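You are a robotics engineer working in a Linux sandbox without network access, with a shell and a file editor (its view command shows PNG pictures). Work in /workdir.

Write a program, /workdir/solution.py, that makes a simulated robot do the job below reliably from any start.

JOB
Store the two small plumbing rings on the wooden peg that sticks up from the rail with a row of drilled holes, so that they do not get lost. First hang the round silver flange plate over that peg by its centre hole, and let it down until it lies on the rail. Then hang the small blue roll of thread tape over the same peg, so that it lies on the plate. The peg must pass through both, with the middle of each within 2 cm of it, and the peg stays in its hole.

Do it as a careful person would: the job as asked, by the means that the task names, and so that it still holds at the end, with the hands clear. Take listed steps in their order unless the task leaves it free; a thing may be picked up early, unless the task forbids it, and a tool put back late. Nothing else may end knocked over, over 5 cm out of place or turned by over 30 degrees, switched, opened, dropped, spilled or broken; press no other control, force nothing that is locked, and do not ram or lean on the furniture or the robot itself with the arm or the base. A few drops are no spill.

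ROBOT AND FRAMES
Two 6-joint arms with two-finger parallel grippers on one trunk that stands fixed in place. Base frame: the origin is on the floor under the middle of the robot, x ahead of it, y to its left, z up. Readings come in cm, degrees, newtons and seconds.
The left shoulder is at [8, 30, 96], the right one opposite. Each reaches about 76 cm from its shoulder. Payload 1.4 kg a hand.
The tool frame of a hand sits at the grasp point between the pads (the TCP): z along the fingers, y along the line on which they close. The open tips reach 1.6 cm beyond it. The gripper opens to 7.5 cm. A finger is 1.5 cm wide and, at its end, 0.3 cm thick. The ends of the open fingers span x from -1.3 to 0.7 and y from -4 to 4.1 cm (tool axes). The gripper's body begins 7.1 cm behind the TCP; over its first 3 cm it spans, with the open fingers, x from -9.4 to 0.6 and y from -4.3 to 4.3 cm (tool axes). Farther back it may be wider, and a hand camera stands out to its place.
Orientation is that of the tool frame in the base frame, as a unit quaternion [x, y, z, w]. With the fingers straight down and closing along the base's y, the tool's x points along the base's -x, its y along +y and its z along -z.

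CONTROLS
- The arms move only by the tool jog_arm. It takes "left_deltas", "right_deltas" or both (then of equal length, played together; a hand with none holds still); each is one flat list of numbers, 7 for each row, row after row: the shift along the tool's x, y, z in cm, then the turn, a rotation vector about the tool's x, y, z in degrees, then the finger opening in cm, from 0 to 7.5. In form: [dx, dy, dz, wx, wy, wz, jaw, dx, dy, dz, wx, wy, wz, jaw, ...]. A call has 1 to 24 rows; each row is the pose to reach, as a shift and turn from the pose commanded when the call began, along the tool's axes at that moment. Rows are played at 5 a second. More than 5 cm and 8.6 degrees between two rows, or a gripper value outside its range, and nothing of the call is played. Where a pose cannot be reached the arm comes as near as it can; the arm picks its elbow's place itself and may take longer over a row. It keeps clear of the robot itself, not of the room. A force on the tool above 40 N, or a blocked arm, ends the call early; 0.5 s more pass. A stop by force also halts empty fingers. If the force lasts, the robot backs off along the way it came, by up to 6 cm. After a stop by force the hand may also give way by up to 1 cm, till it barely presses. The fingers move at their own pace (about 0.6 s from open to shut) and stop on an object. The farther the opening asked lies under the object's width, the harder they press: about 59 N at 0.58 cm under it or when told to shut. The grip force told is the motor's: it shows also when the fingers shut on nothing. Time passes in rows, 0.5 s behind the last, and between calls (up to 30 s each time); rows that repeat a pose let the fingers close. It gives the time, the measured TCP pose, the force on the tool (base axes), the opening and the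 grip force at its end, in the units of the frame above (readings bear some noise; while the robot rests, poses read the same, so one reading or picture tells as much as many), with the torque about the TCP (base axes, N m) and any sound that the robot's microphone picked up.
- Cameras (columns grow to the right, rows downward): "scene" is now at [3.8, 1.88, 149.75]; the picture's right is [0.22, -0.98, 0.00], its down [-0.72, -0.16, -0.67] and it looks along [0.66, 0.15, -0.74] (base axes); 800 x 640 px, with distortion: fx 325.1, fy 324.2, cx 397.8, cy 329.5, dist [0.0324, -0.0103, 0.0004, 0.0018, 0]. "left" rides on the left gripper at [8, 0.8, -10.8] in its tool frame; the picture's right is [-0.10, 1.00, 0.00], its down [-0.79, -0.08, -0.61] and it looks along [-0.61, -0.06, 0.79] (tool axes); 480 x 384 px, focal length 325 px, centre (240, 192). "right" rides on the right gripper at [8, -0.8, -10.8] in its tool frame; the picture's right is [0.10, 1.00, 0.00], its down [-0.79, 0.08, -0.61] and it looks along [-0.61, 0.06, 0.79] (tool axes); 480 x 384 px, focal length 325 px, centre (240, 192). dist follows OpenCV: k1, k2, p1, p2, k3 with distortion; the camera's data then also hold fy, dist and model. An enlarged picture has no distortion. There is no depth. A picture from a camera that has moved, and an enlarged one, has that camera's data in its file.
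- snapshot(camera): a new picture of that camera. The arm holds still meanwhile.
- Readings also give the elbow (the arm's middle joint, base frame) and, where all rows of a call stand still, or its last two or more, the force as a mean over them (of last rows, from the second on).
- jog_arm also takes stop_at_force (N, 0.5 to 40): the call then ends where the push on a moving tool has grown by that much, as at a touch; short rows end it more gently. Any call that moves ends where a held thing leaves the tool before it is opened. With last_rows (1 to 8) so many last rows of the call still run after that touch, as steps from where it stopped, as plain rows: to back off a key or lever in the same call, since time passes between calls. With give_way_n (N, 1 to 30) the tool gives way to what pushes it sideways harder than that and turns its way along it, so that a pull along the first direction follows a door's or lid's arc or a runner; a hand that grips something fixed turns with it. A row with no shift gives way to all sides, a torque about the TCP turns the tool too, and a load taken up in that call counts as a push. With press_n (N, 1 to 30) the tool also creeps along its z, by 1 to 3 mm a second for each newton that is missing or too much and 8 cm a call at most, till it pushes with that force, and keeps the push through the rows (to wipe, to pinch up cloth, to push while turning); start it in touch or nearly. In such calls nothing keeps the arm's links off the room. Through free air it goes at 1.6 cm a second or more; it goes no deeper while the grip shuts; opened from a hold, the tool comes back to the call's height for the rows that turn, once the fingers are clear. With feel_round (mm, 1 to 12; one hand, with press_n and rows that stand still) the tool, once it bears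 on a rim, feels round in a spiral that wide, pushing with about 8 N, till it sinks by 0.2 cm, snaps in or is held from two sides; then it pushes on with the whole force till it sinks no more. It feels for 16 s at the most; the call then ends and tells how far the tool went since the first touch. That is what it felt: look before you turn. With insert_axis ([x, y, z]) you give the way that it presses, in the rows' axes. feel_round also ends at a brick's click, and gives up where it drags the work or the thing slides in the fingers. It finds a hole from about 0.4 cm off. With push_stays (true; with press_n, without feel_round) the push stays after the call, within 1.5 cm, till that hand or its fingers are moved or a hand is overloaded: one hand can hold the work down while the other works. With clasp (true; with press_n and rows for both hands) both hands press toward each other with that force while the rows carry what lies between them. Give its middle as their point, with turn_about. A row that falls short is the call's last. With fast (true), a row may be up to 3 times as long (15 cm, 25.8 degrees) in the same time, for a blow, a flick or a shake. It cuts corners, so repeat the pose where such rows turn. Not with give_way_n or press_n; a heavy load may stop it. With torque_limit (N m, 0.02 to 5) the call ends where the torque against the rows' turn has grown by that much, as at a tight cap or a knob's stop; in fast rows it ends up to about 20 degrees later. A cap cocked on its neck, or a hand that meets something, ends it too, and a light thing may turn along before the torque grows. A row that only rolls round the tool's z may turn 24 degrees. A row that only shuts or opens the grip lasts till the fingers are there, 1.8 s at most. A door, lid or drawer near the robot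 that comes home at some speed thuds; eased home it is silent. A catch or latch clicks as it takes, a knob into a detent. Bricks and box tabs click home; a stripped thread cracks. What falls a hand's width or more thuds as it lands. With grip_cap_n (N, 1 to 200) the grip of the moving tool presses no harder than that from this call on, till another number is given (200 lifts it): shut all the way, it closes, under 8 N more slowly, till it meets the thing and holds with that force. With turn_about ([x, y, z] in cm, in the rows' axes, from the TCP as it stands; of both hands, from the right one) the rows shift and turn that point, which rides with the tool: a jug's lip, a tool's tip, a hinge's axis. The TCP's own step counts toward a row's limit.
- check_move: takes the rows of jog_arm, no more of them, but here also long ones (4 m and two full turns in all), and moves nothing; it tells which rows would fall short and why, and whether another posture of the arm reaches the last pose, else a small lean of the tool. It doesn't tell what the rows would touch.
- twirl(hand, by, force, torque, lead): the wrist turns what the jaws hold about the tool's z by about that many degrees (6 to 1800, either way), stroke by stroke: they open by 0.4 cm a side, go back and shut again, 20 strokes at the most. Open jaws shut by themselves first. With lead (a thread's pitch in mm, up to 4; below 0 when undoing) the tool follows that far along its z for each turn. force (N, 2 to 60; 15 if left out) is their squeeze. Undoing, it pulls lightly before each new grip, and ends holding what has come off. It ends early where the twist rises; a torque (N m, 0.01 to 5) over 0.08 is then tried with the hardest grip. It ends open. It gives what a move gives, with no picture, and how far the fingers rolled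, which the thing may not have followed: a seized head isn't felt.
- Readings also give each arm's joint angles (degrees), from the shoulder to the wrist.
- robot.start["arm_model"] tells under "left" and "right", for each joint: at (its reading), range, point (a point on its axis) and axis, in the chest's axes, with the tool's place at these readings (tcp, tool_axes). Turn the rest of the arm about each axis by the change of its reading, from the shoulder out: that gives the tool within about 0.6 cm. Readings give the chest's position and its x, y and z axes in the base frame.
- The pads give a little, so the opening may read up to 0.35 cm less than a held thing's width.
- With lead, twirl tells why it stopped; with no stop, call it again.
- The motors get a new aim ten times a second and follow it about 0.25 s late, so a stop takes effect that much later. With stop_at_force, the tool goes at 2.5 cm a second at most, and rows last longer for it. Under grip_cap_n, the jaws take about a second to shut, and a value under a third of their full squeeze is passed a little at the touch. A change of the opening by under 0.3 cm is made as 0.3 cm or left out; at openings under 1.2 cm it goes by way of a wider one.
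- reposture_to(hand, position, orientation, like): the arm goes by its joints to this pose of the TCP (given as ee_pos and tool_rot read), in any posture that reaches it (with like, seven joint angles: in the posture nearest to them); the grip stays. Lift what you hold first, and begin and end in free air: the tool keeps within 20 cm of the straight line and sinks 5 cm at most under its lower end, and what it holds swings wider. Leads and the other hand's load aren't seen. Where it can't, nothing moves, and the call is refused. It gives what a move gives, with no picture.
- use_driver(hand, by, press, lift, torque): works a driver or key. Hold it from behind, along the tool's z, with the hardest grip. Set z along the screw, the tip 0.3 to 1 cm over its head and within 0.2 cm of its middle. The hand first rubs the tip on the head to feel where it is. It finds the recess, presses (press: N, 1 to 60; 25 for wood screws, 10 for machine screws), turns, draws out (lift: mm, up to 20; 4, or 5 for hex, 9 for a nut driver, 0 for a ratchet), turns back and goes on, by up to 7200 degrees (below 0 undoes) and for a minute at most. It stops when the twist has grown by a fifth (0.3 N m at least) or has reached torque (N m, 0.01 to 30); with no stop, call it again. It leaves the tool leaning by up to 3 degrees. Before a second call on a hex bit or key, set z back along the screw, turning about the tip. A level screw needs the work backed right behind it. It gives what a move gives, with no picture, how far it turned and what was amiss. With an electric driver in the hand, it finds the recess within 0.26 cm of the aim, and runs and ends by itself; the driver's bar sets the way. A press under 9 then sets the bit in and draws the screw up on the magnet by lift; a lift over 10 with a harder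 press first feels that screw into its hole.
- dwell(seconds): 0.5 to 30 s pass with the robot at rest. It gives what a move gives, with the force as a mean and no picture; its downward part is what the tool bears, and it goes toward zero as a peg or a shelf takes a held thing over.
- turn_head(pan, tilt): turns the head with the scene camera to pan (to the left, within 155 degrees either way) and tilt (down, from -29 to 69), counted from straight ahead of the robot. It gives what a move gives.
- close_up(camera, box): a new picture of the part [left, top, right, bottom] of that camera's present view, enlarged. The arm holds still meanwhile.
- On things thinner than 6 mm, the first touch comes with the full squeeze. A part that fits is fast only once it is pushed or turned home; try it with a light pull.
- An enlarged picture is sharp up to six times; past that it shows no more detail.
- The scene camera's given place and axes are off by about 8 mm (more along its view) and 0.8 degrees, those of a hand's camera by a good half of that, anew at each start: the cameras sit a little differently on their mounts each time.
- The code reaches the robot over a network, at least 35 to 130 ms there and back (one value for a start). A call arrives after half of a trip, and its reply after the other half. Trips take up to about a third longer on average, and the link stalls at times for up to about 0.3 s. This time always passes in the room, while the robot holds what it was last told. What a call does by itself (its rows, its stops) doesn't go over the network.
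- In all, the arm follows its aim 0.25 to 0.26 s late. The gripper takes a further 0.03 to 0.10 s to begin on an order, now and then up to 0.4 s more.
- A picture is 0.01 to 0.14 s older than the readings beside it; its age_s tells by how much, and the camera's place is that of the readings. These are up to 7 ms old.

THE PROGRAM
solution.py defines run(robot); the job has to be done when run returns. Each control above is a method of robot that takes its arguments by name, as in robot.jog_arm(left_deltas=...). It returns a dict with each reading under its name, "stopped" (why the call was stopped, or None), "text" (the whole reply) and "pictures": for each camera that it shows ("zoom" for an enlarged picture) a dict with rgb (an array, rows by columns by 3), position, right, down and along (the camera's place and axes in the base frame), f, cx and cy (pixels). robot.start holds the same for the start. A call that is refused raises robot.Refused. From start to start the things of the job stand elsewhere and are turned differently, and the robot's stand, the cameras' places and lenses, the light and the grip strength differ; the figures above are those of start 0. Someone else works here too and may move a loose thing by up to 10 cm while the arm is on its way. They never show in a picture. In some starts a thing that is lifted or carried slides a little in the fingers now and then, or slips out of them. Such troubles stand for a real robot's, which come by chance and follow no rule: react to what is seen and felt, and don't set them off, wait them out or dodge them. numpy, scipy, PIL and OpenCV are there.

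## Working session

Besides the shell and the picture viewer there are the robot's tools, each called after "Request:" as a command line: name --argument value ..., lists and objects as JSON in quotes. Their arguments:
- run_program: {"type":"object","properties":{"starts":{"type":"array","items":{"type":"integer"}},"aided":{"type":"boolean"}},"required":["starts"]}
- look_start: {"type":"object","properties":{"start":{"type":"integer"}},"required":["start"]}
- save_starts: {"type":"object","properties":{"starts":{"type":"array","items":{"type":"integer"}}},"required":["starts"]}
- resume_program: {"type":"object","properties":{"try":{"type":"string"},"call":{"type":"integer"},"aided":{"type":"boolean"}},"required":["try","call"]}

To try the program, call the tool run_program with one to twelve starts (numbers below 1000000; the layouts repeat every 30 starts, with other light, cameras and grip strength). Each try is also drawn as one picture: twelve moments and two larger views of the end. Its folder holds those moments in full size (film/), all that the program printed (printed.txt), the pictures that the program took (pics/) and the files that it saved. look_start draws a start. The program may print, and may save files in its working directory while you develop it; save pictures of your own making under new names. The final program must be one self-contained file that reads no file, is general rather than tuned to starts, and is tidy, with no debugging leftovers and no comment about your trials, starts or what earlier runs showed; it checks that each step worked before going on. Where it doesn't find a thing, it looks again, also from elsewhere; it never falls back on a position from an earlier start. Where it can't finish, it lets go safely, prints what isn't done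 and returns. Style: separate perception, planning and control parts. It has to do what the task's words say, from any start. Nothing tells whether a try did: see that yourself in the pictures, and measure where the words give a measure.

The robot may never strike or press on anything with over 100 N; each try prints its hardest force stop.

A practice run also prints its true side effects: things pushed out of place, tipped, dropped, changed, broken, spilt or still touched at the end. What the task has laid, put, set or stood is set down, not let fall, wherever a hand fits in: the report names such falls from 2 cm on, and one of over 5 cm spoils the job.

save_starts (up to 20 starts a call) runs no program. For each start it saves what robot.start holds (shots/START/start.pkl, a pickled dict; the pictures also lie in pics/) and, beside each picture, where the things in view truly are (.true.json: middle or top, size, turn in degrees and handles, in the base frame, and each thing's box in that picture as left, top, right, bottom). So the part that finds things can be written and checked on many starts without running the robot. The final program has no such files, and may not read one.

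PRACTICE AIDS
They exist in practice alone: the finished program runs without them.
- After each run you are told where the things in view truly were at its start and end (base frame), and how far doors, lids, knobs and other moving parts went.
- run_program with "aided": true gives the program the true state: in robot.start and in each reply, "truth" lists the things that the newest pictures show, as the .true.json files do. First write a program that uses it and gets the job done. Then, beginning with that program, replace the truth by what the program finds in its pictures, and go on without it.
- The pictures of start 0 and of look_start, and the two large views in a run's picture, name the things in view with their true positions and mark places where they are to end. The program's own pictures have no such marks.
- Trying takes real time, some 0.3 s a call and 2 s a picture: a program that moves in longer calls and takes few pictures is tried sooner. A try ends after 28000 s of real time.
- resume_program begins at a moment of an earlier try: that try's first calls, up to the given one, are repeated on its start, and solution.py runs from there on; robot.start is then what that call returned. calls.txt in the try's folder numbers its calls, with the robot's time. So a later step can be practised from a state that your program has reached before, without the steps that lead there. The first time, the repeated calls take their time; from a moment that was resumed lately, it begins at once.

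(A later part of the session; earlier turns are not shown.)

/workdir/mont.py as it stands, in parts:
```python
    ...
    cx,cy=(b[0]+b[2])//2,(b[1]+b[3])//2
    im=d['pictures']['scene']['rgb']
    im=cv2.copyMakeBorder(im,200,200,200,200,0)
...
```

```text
truly, parts that move: digital level button slides from 0 (shut) to 4 (open) mm: -0 at the start, -0 to -0 on the way, -0 at the end; hinge stile screw slides from 0 (shut) to 14 (open) mm: 0 at the start, 0 to 0 on the way, 0 at the end
t 3.4 cmd [39.95 30.01 98.42] err [-0.05  0.11 -0.38] rot [-0.1  0.5 -0.1] F [-2.2, -0.2, -2.1] T [0.02, -0.06, 0.02] jaw 7.5 0.0 q [0.1, 25.1, 0.0, 73.8, 81.1, 90.6, -0.3] 
t 6.2 cmd [ 48.49  -0.35 101.5 ] err [-0.24  0.25  0.25] rot [-0.2  0.2 -0.3] F [-8.5, 6.8, -3.9] T [-0.04, 0.01, -0.03] jaw 7.5 0.0 q [35.5, 24.4, 0.0, 75.1, 35.7, 90.2, 0.3] 
t 7.5 cmd [52.56 -3.26 97.5 ] err [-0.16  0.3   0.18] rot [-0.2  0.1 -0.3] F [-8.9, 5.9, -2.0] T [0.01, 0.07, 0.01] jaw 7.5 0.2 q [35.4, 36.9, 0.0, 65.3, 32.9, 90.1, 0.2] 
t 8.7 cmd [54.19 -4.42 94.5 ] err [-0.29  0.27  0.1 ] rot [-0.1  0.4 -0.3] F [-7.1, 5.6, -2.9] T [0.02, 0.07, 0.05] jaw 7.5 0.0 q [35.5, 42.6, 0.0, 62.7, 30.1, 90.1, 0.2] 
t 9.8 cmd [54.19 -4.42 92.5 ] err [ 0.1  -0.04  0.91] rot [-0.1 -0.8 -0.2] F [3.4, -1.3, 2.6] T [0.03, 0.12, 0.02] jaw 7.5 0.0 q [35.5, 43.1, 0.0, 65.2, 26.0, 90.2, 0.2] 
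t 11.3 cmd [ 54.19  -4.42 101.  ] err [-0.08  0.12  0.44] rot [-0.2 -0.7 -0.2] F [-9.4, 8.7, -5.5] T [-0.09, -0.07, -0.01] jaw 7.5 0.0 q [35.5, 44.9, 0.0, 43.6, 45.8, 90.1, 0.2] 
t 12.9 cmd [ 53.74   9.01 102.  ] err [ 0.   -0.19 -0.63] rot [-0.1  1.1  0.2] F [8.4, -4.1, 3.8] T [0.06, 0.09, 0.04] jaw 7.5 0.1 q [24.0, 26.0, 0.0, 73.1, 36.9, 90.3, 0.0] 
t 14.0 cmd [54.65  8.61 97.7 ] err [-0.1  -0.12  1.02] rot [-0.2 -0.8  0.2] F [-0.2, -1.3, 3.6] T [0.07, 0.11, 0.09] jaw 7.5 0.0 q [24.0, 26.4, 0.0, 79.7, 28.1, 90.3, 0.1] 
t 15.2 cmd [56.48  7.8  93.7 ] err [-0.28  0.01  0.36] rot [-0.1  0.3  0. ] F [-0.6, -0.1, 0.2] T [0.06, 0.09, 0.03] jaw 7.5 0.1 q [23.9, 32.5, 0.0, 80.4, 22.3, 90.3, 0.1] 
t 16.7 cmd [ 56.48   7.8  101.  ] err [-0.05 -0.1   0.19] rot [-0.1 -0.4  0.1] F [-5.1, 2.1, -2.4] T [-0.01, -0.08, -0.02] jaw 7.5 0.0 q [23.9, 32.2, 0.0, 65.0, 37.4, 90.3, 0.0] 
t 17.9 cmd [ 61.15  14.58 102.  ] err [-0.22 -0.06 -0.44] rot [0.1 1.1 0.3] F [-3.3, 0.2, -1.8] T [0.02, 0.04, 0.01] jaw 7.5 0.0 q [15.8, 32.1, 0.0, 67.7, 29.3, 90.0, -0.2] 
t 18.8 cmd [ 62.11  14.31 101.7 ] err [-0.1  -0.08  0.7 ] rot [ 0.1 -0.7  0.3] F [-8.9, 1.4, -3.0] T [-0.02, -0.08, 0.02] jaw 7.5 0.1 q [15.7, 33.6, 0.0, 64.5, 29.2, 90.0, -0.2] 
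t 19.8 cmd [64.04 13.77 99.7 ] err [-0.31  0.02  0.19] rot [-0.   0.3  0.2] F [-12.6, 2.7, -3.6] T [0.0, -0.03, 0.06] jaw 7.5 0.1 q [15.7, 39.2, 0.0, 60.6, 28.5, 90.0, -0.2] 
t 20.9 cmd [64.04 13.77 98.7 ] err [-0.1  -0.03  0.5 ] rot [ 0.  -0.1  0.2] F [-3.4, 0.5, 0.5] T [0.01, 0.09, 0.06] jaw 7.5 0.1 q [15.7, 39.3, 0.0, 62.2, 26.4, 90.0, -0.2]

start 48: the program ran to its end; ended at 22 s after 33 calls; force stops 1, the hardest at 40 N; side effects: none; picture: runs/010_start48/film.png
truly, at the start (base frame, cm): pipe flange middle [60.0, -5.0, 90.5], turned 0.0 degrees; fitter's bench top top [98.0, -5.0, 90.0], turned 90.0 degrees; thread tape middle [58.7, 5.6, 90.7], turned 44.0 degrees; shelf pin middle [60.0, -30.0, 90.8], turned 178.0 degrees; sanding disc middle [60.5, 22.0, 90.1], turned 0.0 degrees; wood glue bottle middle [63.0, 37.0, 98.4], turned 60.0 degrees; shelf pin middle [64.3, -22.4, 90.8], turned -163.0 degrees; hardware tray middle [66.0, -35.0, 91.5], turned 90.0 degrees; cup hinge middle [67.5, -27.3, 91.1], turned -177.0 degrees; cup hinge middle [67.4, -35.4, 91.1], turned -171.0 degrees; shelf pin middle [68.3, -22.5, 90.8], turned -171.0 degrees; shelf pin middle [71.7, -22.4, 90.8], turned -165.0 degrees; cabinet knob middle [70.8, -42.3, 91.7], turned 95.0 degrees; joining peg middle [70.0, 13.5, 93.7], turned 0.0 degrees; dowelled rail middle [70.0, 11.0, 91.7], turned 90.0 degrees; cabinet knob middle [71.2, -46.8, 91.7], turned 110.0 degrees
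truly, at the end (base frame, cm): pipe flange middle [60.0, -5.0, 90.5], turned 0.0 degrees; fitter's bench top top [98.0, -5.0, 90.0], turned 90.0 degrees; thread tape middle [58.7, 5.6, 90.7], turned 44.0 degrees; joining peg middle [70.0, 13.5, 93.7], turned 0.0 degrees; dowelled rail middle [70.0, 11.0, 91.7], turned 90.0 degrees; sanding disc middle [60.5, 22.0, 90.1], turned 0.0 degrees; shelf pin middle [60.0, -30.0, 90.8], turned 178.0 degrees; wood glue bottle middle [63.0, 37.0, 98.4], turned 60.0 degrees; filled rail middle [87.0, 25.0, 90.9], turned 86.0 degrees; hinge stile screw middle [84.2, -4.9, 94.5], slid to 0.0 (shut 0.0, open 1.4); shelf pin middle [64.3, -22.4, 90.8], turned -163.0 degrees; hardware tray middle [66.0, -35.0, 91.5], turned 90.0 degrees; hinge stile middle [84.0, -7.0, 91.6], turned 84.0 degrees; hinge stile screw middle [83.8, -9.1, 94.5], slid to 0.0 (shut 0.0, open 1.4); cup hinge middle [67.5, -27.3, 91.1], turned -177.0 degrees; cup hinge middle [67.4, -35.4, 91.1], turned -171.0 degrees
truly, parts that move: hinge stile screw slides from 0 (shut) to 14 (open) mm: 0 at the start, 0 to 0 on the way, 0 at the end
0.01, -0.03, 0.01] jaw 7.5 0.1 q [0.0, 25.0, 0.0, 73.5, 81.5, 90.5, -0.3] 
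t 6.5 cmd [ 53.29  -0.65 101.5 ] err [-0.11  0.2   0.42] rot [ 0.2 -0.5 -0.3] F [3.0, -0.8, 1.4] T [-0.01, 0.17, -0.02] jaw 7.5 0.0 q [32.7, 35.3, 0.0, 58.5, 40.7, 89.6, 0.2] 
t 7.8 cmd [57.48 -3.37 97.5 ] err [0.12 0.11 0.53] rot [ 0.2 -1.1 -0.3] F [-10.5, 7.1, -5.2] T [-0.09, -0.06, -0.02] jaw 7.5 0.0 q [32.7, 50.6, 0.0, 41.7, 41.6, 89.6, 0.1] 
t 9.1 cmd [59.16 -4.46 94.5 ] err [0.07 0.12 0.73] rot [ 0.2 -1.1 -0.3] F [1.1, -0.8, 1.1] T [-0.04, 0.03, 0.03] jaw 7.5 0.1 q [32.7, 57.8, 0.0, 34.6, 41.5, 89.6, 0.1] 
t 10.3 cmd [59.16 -4.46 92.5 ] err [ 0.02 -0.05  0.34] rot [ 0.3 -0.5 -0.3] F [-2.8, 1.9, -1.0] T [-0.02, -0.02, -0.03] jaw 7.5 0.1 q [32.9, 57.3, 0.0, 40.7, 36.5, 89.7, 0.3] 
t 11.7 cmd [ 59.16  -4.46 101.  ] err [ 0.19 -0.09 -4.1 ] rot [ 0.2 -1.2 -0.3] F [-4.8, 3.4, 0.5] T [-0.09, -0.07, 0.02] jaw 7.5 0.0 q [32.8, 64.3, 0.0, 17.9, 51.5, 89.6, 0.2] 
t 13.5 cmd [ 55.07   7.28 102.  ] err [-0.16 -0.08 -4.98] rot [0.1 0.2 0.1] F [8.7, -4.2, 1.0] T [0.02, 0.1, -0.11] jaw 7.5 0.0 q [25.0, 29.5, 0.0, 78.4, 27.3, 90.0, 0.0] 
t 14.5 cmd [55.98  6.86 97.7 ] err [ 0.11  0.04 -3.95] rot [-0. -1.  0.] F [0.2, 0.5, 2.6] T [0.04, 0.08, 0.02] jaw 7.5 0.2 q [24.7, 32.4, 0.0, 82.0, 19.6, 90.0, 0.0] 
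t 15.7 cmd [57.79  6.02 93.7 ] err [-1.3   0.66 -1.11] rot [-0.1 -0.9  0. ] F [0.7, -0.2, -0.2] T [-0.03, 0.01, 0.0] jaw 7.5 0.1 q [24.8, 34.1, 0.0, 82.0, 18.1, 90.0, 0.0] stopped in row 2 (left hand): the force on the tool passed its limit at 40 N (the readings are from after the stop); the commanded pose is now the measured one
t 17.3 cmd [ 57.79   6.02 101.  ] err [-1.33  0.63 -2.15] rot [-0.  -0.1  0.2] F [1.3, -1.5, -1.7] T [-0.05, -0.07, 0.0] jaw 7.5 0.0 q [24.8, 33.2, 0.0, 68.7, 32.9, 90.0, -0.1] 
t 18.8 cmd [ 66.13  14.5  102.  ] err [-1.6   0.57 -0.79] rot [ 0.2 -0.9  0.2] F [-11.6, 3.0, -3.8] T [0.0, -0.02, 0.05] jaw 7.5 0.1 q [14.3, 39.6, 0.0, 57.5, 30.0, 89.7, -0.3] 
t 19.6 cmd [ 67.09  14.25 101.7 ] err [-1.39  0.6  -0.52] rot [ 0.  -1.3  0.2] F [-9.4, 2.9, -3.3] T [0.02, -0.11, -0.02] jaw 7.5 0.1 q [14.2, 43.0, 0.0, 52.3, 31.4, 89.8, -0.3] 
t 20.6 cmd [69.03 13.75 99.7 ] err [-1.54  0.51 -0.6 ] rot [ 0.  -1.4  0.2] F [-15.3, 3.3, -4.1] T [0.0, -0.11, 0.0] jaw 7.5 0.0 q [14.3, 48.7, 0.0, 47.0, 31.0, 89.8, -0.3] 
t 21.8 cmd [69.03 13.75 98.7 ] err [-1.6   0.69 -1.01] rot [-0.  -0.5  0.1] F [6.2, -2.2, 2.3] T [0.05, 0.01, 0.01] jaw 7.5 0.0 q [14.2, 48.9, 0.0, 49.3, 29.3, 89.7, -0.3]

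start 51: the program ran to its end; ended at 20 s after 33 calls; force stops 0; side effects: none; picture: runs/010_start51/film.png
truly, at the start (base frame, cm): pipe flange middle [55.0, 0.0, 90.5], turned 0.0 degrees; fitter's bench top top [93.0, 0.0, 90.0], turned 90.0 degrees; thread tape middle [53.6, 17.1, 90.7], turned 89.0 degrees; shelf pin middle [55.0, -25.0, 90.8], turned 178.0 degrees; sanding disc middle [55.5, 27.0, 90.1], turned 0.0 degrees; cabinet knob middle [57.3, -37.0, 91.7], turned 65.0 degrees; hardware tray middle [61.0, -30.0, 91.5], turned 90.0 degrees; shelf pin middle [59.3, -17.4, 90.8], turned -163.0 degrees; wood glue bottle middle [58.0, 42.0, 98.4], turned 60.0 degrees; cup hinge middle [62.4, -30.4, 91.1], turned -171.0 degrees; cup hinge middle [62.5, -22.3, 91.1], turned -177.0 degrees; shelf pin middle [63.3, -17.5, 90.8], turned -171.0 degrees; cabinet knob middle [65.8, -37.3, 91.7], turned 95.0 degrees; joining peg middle [65.0, 18.5, 93.7], turned 0.0 degrees; dowelled rail middle [65.0, 16.0, 91.7], turned 90.0 degrees; shelf pin middle [66.7, -17.4, 90.8], turned -165.0 degrees
truly, at the end (base frame, cm): pipe flange middle [55.0, 0.0, 90.5], turned 0.0 degrees; fitter's bench top top [93.0, 0.0, 90.0], turned 90.0 degrees; thread tape middle [53.6, 17.1, 90.7], turned 89.0 degrees; joining peg middle [65.0, 18.5, 93.7], turned 0.0 degrees; dowelled rail middle [65.0, 16.0, 91.7], turned 90.0 degrees; sanding disc middle [55.5, 27.0, 90.1], turned 0.0 degrees; shelf pin middle [55.0, -25.0, 90.8], turned 178.0 degrees; cabinet knob middle [57.3, -37.0, 91.7], turned 65.0 degrees; hardware tray middle [61.0, -30.0, 91.5], turned 90.0 degrees; shelf pin middle [59.3, -17.4, 90.8], turned -163.0 degrees; filled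 rail middle [82.0, 30.0, 90.9], turned 86.0 degrees; cup hinge middle [62.4, -30.4, 91.1], turned -171.0 degrees; hinge stile screw middle [79.2, 0.1, 94.5], slid to 0.0 (shut 0.0, open 1.4); cup hinge middle [62.5, -22.3, 91.1], turned -177.0 degrees; wood glue bottle middle [58.0, 42.0, 98.4], turned 60.0 degrees; hinge stile middle [79.0, -2.0, 91.6], turned 84.0 degrees
truly, parts that move: hinge stile screw slides from 0 (shut) to 14 (open) mm: 0 at the start, 0 to 0 on the way, 0 at the end
t 3.2 cmd [39.77 29.98 98.5 ] err [-0.14 -0.07 -0.5 ] rot [0.  0.7 0. ] F [-4.9, 0.8, -3.3] T [0.02, -0.05, -0.02] jaw 7.5 0.0 q [0.4, 24.9, 0.0, 74.2, 81.5, 90.5, -0.2] 
t 5.8 cmd [ 48.18   4.18 101.5 ] err [0.04 0.09 0.68] rot [ 0.3 -0.6 -0.5] F [-3.2, 2.6, 0.7] T [-0.03, 0.06, -0.06] jaw 7.5 0.0 q [31.2, 17.9, 0.0, 83.5, 32.9, 89.5, 0.3] 
t 7.0 cmd [52.44  1.57 97.5 ] err [-0.21  0.32  0.18] rot [ 0.2  0.2 -0.6] F [-8.0, 5.0, -2.3] T [-0.05, 0.04, 0.06] jaw 7.5 0.0 q [31.1, 29.8, 0.0, 76.4, 29.0, 89.5, 0.3] 
t 8.1 cmd [54.15  0.52 94.5 ] err [-0.23  0.24  0.07] rot [ 0.3  0.5 -0.5] F [-6.4, 4.8, -2.8] T [0.01, 0.1, -0.02] jaw 7.5 0.0 q [31.2, 35.5, 0.0, 74.4, 25.5, 89.6, 0.3] 
t 9.1 cmd [54.15  0.52 92.5 ] err [0.15 0.02 0.91] rot [ 0.3 -0.7 -0.5] F [0.4, 0.3, 1.6] T [0.02, 0.12, 0.0] jaw 7.5 0.1 q [31.2, 36.1, 0.0, 76.8, 21.4, 89.6, 0.3] 
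t 10.4 cmd [ 54.15   0.52 101.  ] err [-0.08 -0.02  0.45] rot [ 0.3 -0.6 -0.4] F [-8.1, 5.9, -4.6] T [-0.11, -0.1, -0.01] jaw 7.5 0.1 q [31.4, 35.7, 0.0, 59.0, 39.7, 89.6, 0.3] 
t 12.4 cmd [ 49.74  18.15 102.  ] err [ 0.11 -0.16 -0.24] rot [-0.2  0.4  0.2] F [3.9, -1.4, 0.7] T [0.05, -0.07, 0.07] jaw 7.5 0.0 q [15.4, 9.8, 0.0, 94.1, 31.6, 90.3, 0.0] 
t 13.7 cmd [50.7  17.88 97.7 ] err [-0.14 -0.04  0.68] rot [-0.3 -0.6  0. ] F [3.0, -2.4, 3.0] T [0.12, 0.09, 0.03] jaw 7.5 0.1 q [15.4, 11.2, 0.0, 100.6, 22.7, 90.3, 0.1] 
t 14.7 cmd [52.63 17.36 93.7 ] err [-0.07 -0.03  0.71] rot [-0.2 -0.4  0.1] F [-1.1, -0.8, 2.6] T [0.02, 0.1, 0.01] jaw 7.5 0.0 q [15.3, 17.4, 0.0, 102.0, 15.1, 90.3, 0.1] 
t 16.1 cmd [ 52.63  17.36 101.  ] err [-0.06 -0.08 -0.86] rot [-0.2  0.7  0.2] F [-0.8, 0.4, -3.5] T [0.01, -0.14, 0.0] jaw 7.5 0.1 q [15.4, 16.4, 0.0, 89.4, 30.0, 90.4, 0.1] 
t 17.3 cmd [ 61.07  19.27 102.  ] err [-0.23 -0.05  0.08] rot [0.1 0.  0.2] F [-9.0, 1.7, -3.4] T [-0.01, -0.06, 0.03] jaw 7.5 0.0 q [11.1, 28.2, 0.0, 73.2, 26.7, 90.0, -0.1] 
t 18.1 cmd [ 62.06  19.07 101.7 ] err [ 0.   -0.06  0.21] rot [ 0.  -0.4  0.2] F [-8.4, 1.2, -3.1] T [-0.02, -0.08, -0.03] jaw 7.5 0.0 q [11.1, 30.9, 0.0, 69.8, 26.8, 90.0, -0.2] 
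t 19.0 cmd [64.02 18.69 99.7 ] err [-0.33 -0.01 -0.01] rot [0.1 0.4 0.2] F [-9.6, 0.0, -2.5] T [0.01, 0.09, 0.01] jaw 7.5 0.1 q [11.1, 36.0, 0.0, 66.2, 26.2, 90.0, -0.2] 
t 20.1 cmd [64.02 18.69 98.7 ] err [ 0.02 -0.06  0.75] rot [ 0.  -0.6  0.2] F [5.4, -1.6, 3.0] T [0.05, 0.12, 0.06] jaw 7.5 0.1 q [11.1, 36.0, 0.0, 67.4, 24.0, 90.0, -0.1]
```

```bash
cd /workdir; cat > dev.py <<'E'
import pickle,glob,cv2,numpy as np
def load(run): return pickle.load(open(glob.glob(f'/workdir/runs/{run}/log.pkl')[0],'rb'))
def pics(log):
    for i,(n,kw,r) in enumerate(log):
        for c,p in r.get('pictures',{}).items():
            yield i,kw.get('tag','start'),kw.get('camera',c),c,p,r
def tr(log,name,i=None):
    for n,kw,r in (log if i is None else log[:i+1][::-1]):
        for t in r.get('truth',[]):
            if t['name']==name: return t
def sheet(ims,cols,W,out='/workdir/pics/m.png'):
    o=[]
    for lab,im in ims:
        im=cv2.resize(np.ascontiguousarray(im),(W,W*4//5),interpolation=cv2.INTER_AREA if im.shape[1]>W else cv2.INTER_CUBIC)
        cv2.putText(im,str(lab),(5,18),0,0.5,(0,0,0),3); cv2.putText(im,str(lab),(5,18),0,0.5,(255,255,0),1); o.append(im)
    while len(o)%cols: o.append(o[0]*0)
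    cv2.imwrite(out,np.vstack([np.hstack(o[i:i+cols]) for i in range(0,len(o),cols)])[:,:,::-1])
E
python3 -c "
from dev import *
L=load('010_start32')
ims=[(f'{i} {t}',p['rgb'][::-1,::-1] if cam=='left' else p['rgb']) for i,t,cam,c,p,r in pics(L) if i>0 and c!='scene']
sheet(ims,5,384)
"
```

```text
(no output)
```

View /workdir/pics/m.png

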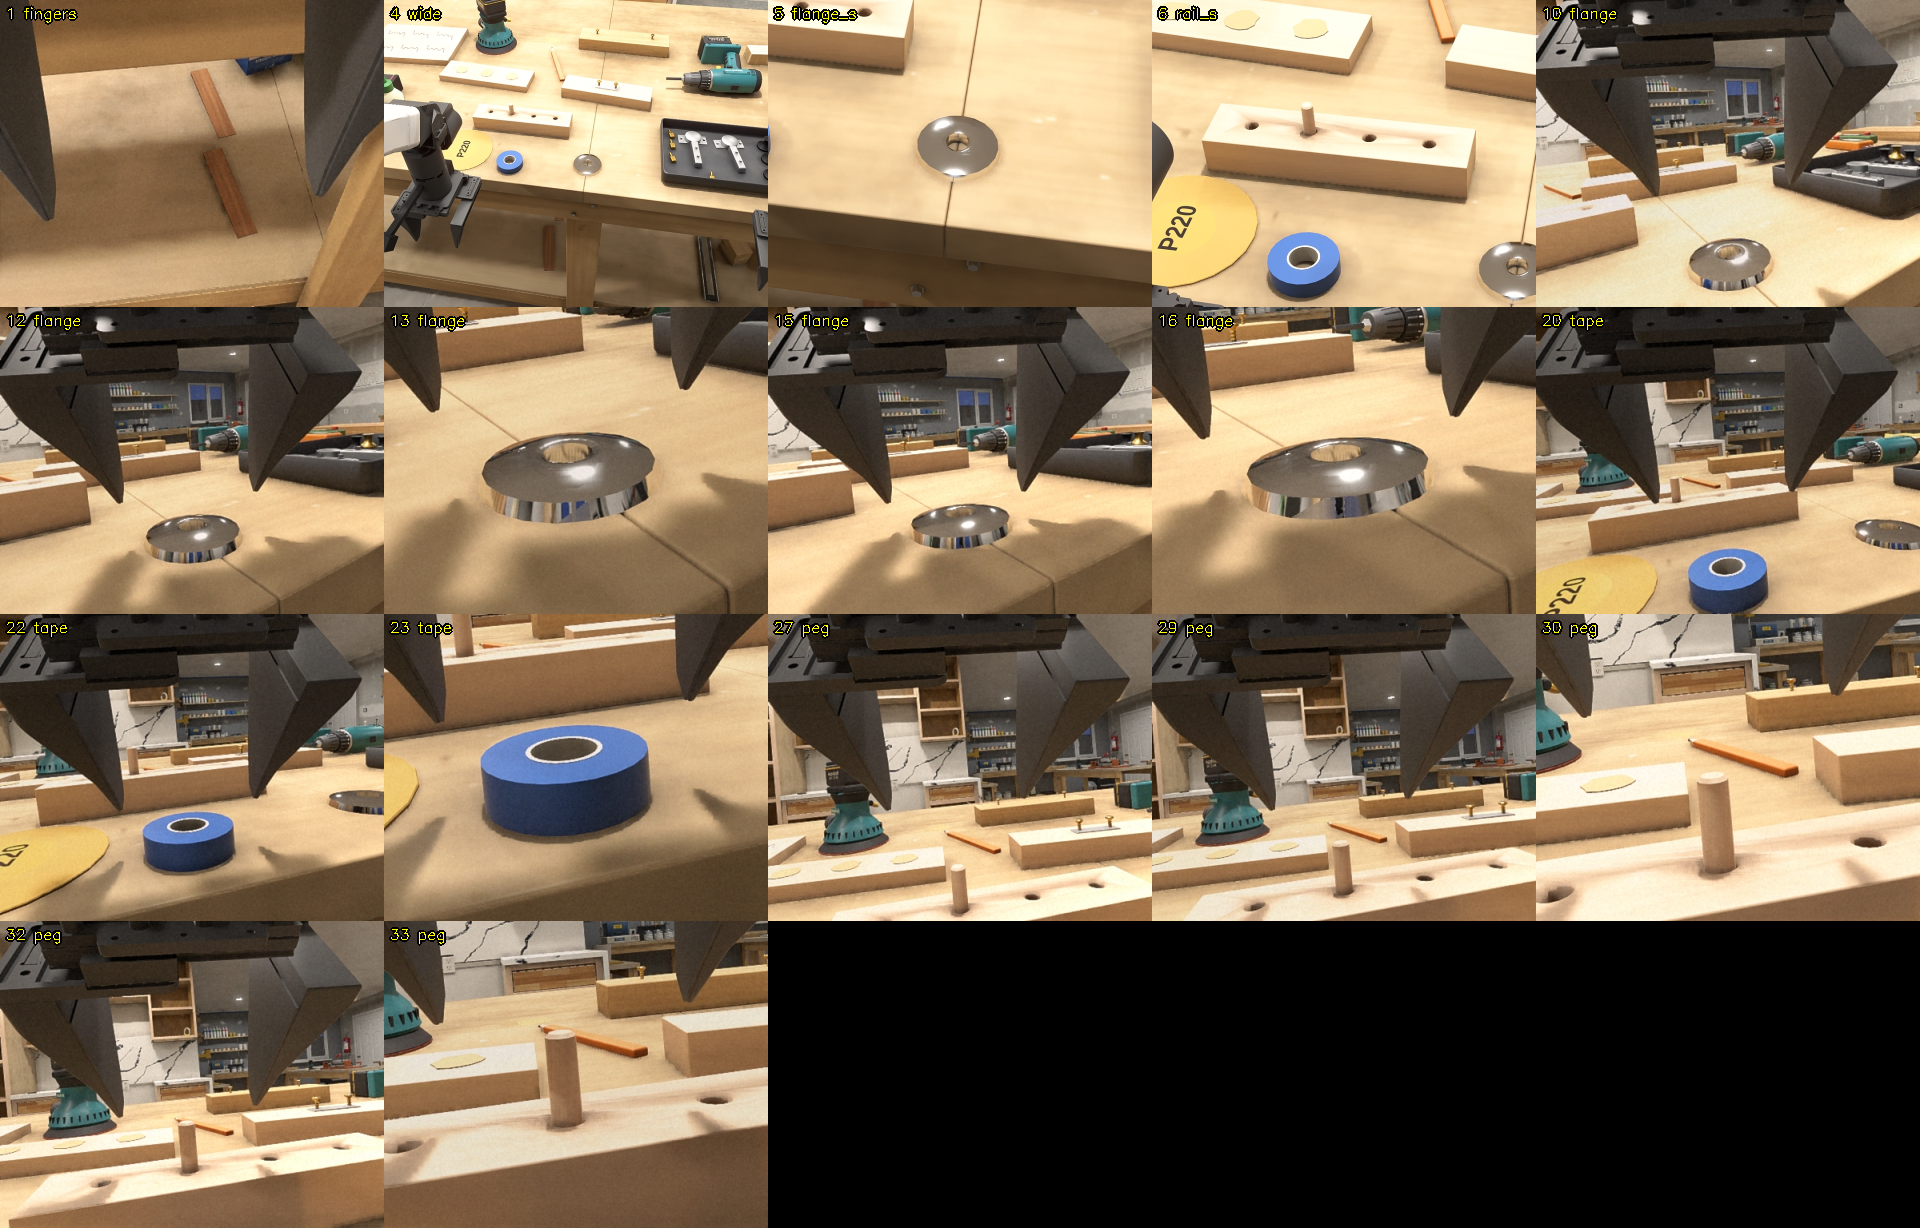

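```bash
cd /workdir; python3 -c "
from dev import *
ims=[]
for s in range(20):
    d=pickle.load(open(f'shots/{s}/start.pkl','rb')); ims.append((s,d['pictures']['left']['rgb'][::-1,::-1]))
sheet(ims,5,360)
im=cv2.imread('shots/0/pics/000_left.png')[::-1,::-1]
im=(255*(im/255.)**0.6).astype(np.uint8)
im=cv2.resize(im[:260],None,fx=4,fy=4,interpolation=cv2.INTER_CUBIC)
for x in range(0,480,20): cv2.line(im,(x*4+2,0),(x*4+2,8),(0,255,255),1); cv2.putText(im,str(x),(x*4-8,22),0,0.4,(0,255,255),1)
for y in range(0,260,20): cv2.line(im,(0,y*4+2),(8,y*4+2),(0,255,255),1); cv2.putText(im,str(y),(10,y*4+6),0,0.4,(0,255,255),1)
cv2.imwrite('pics/f.png',im)
"
```

```text
(no output)
```

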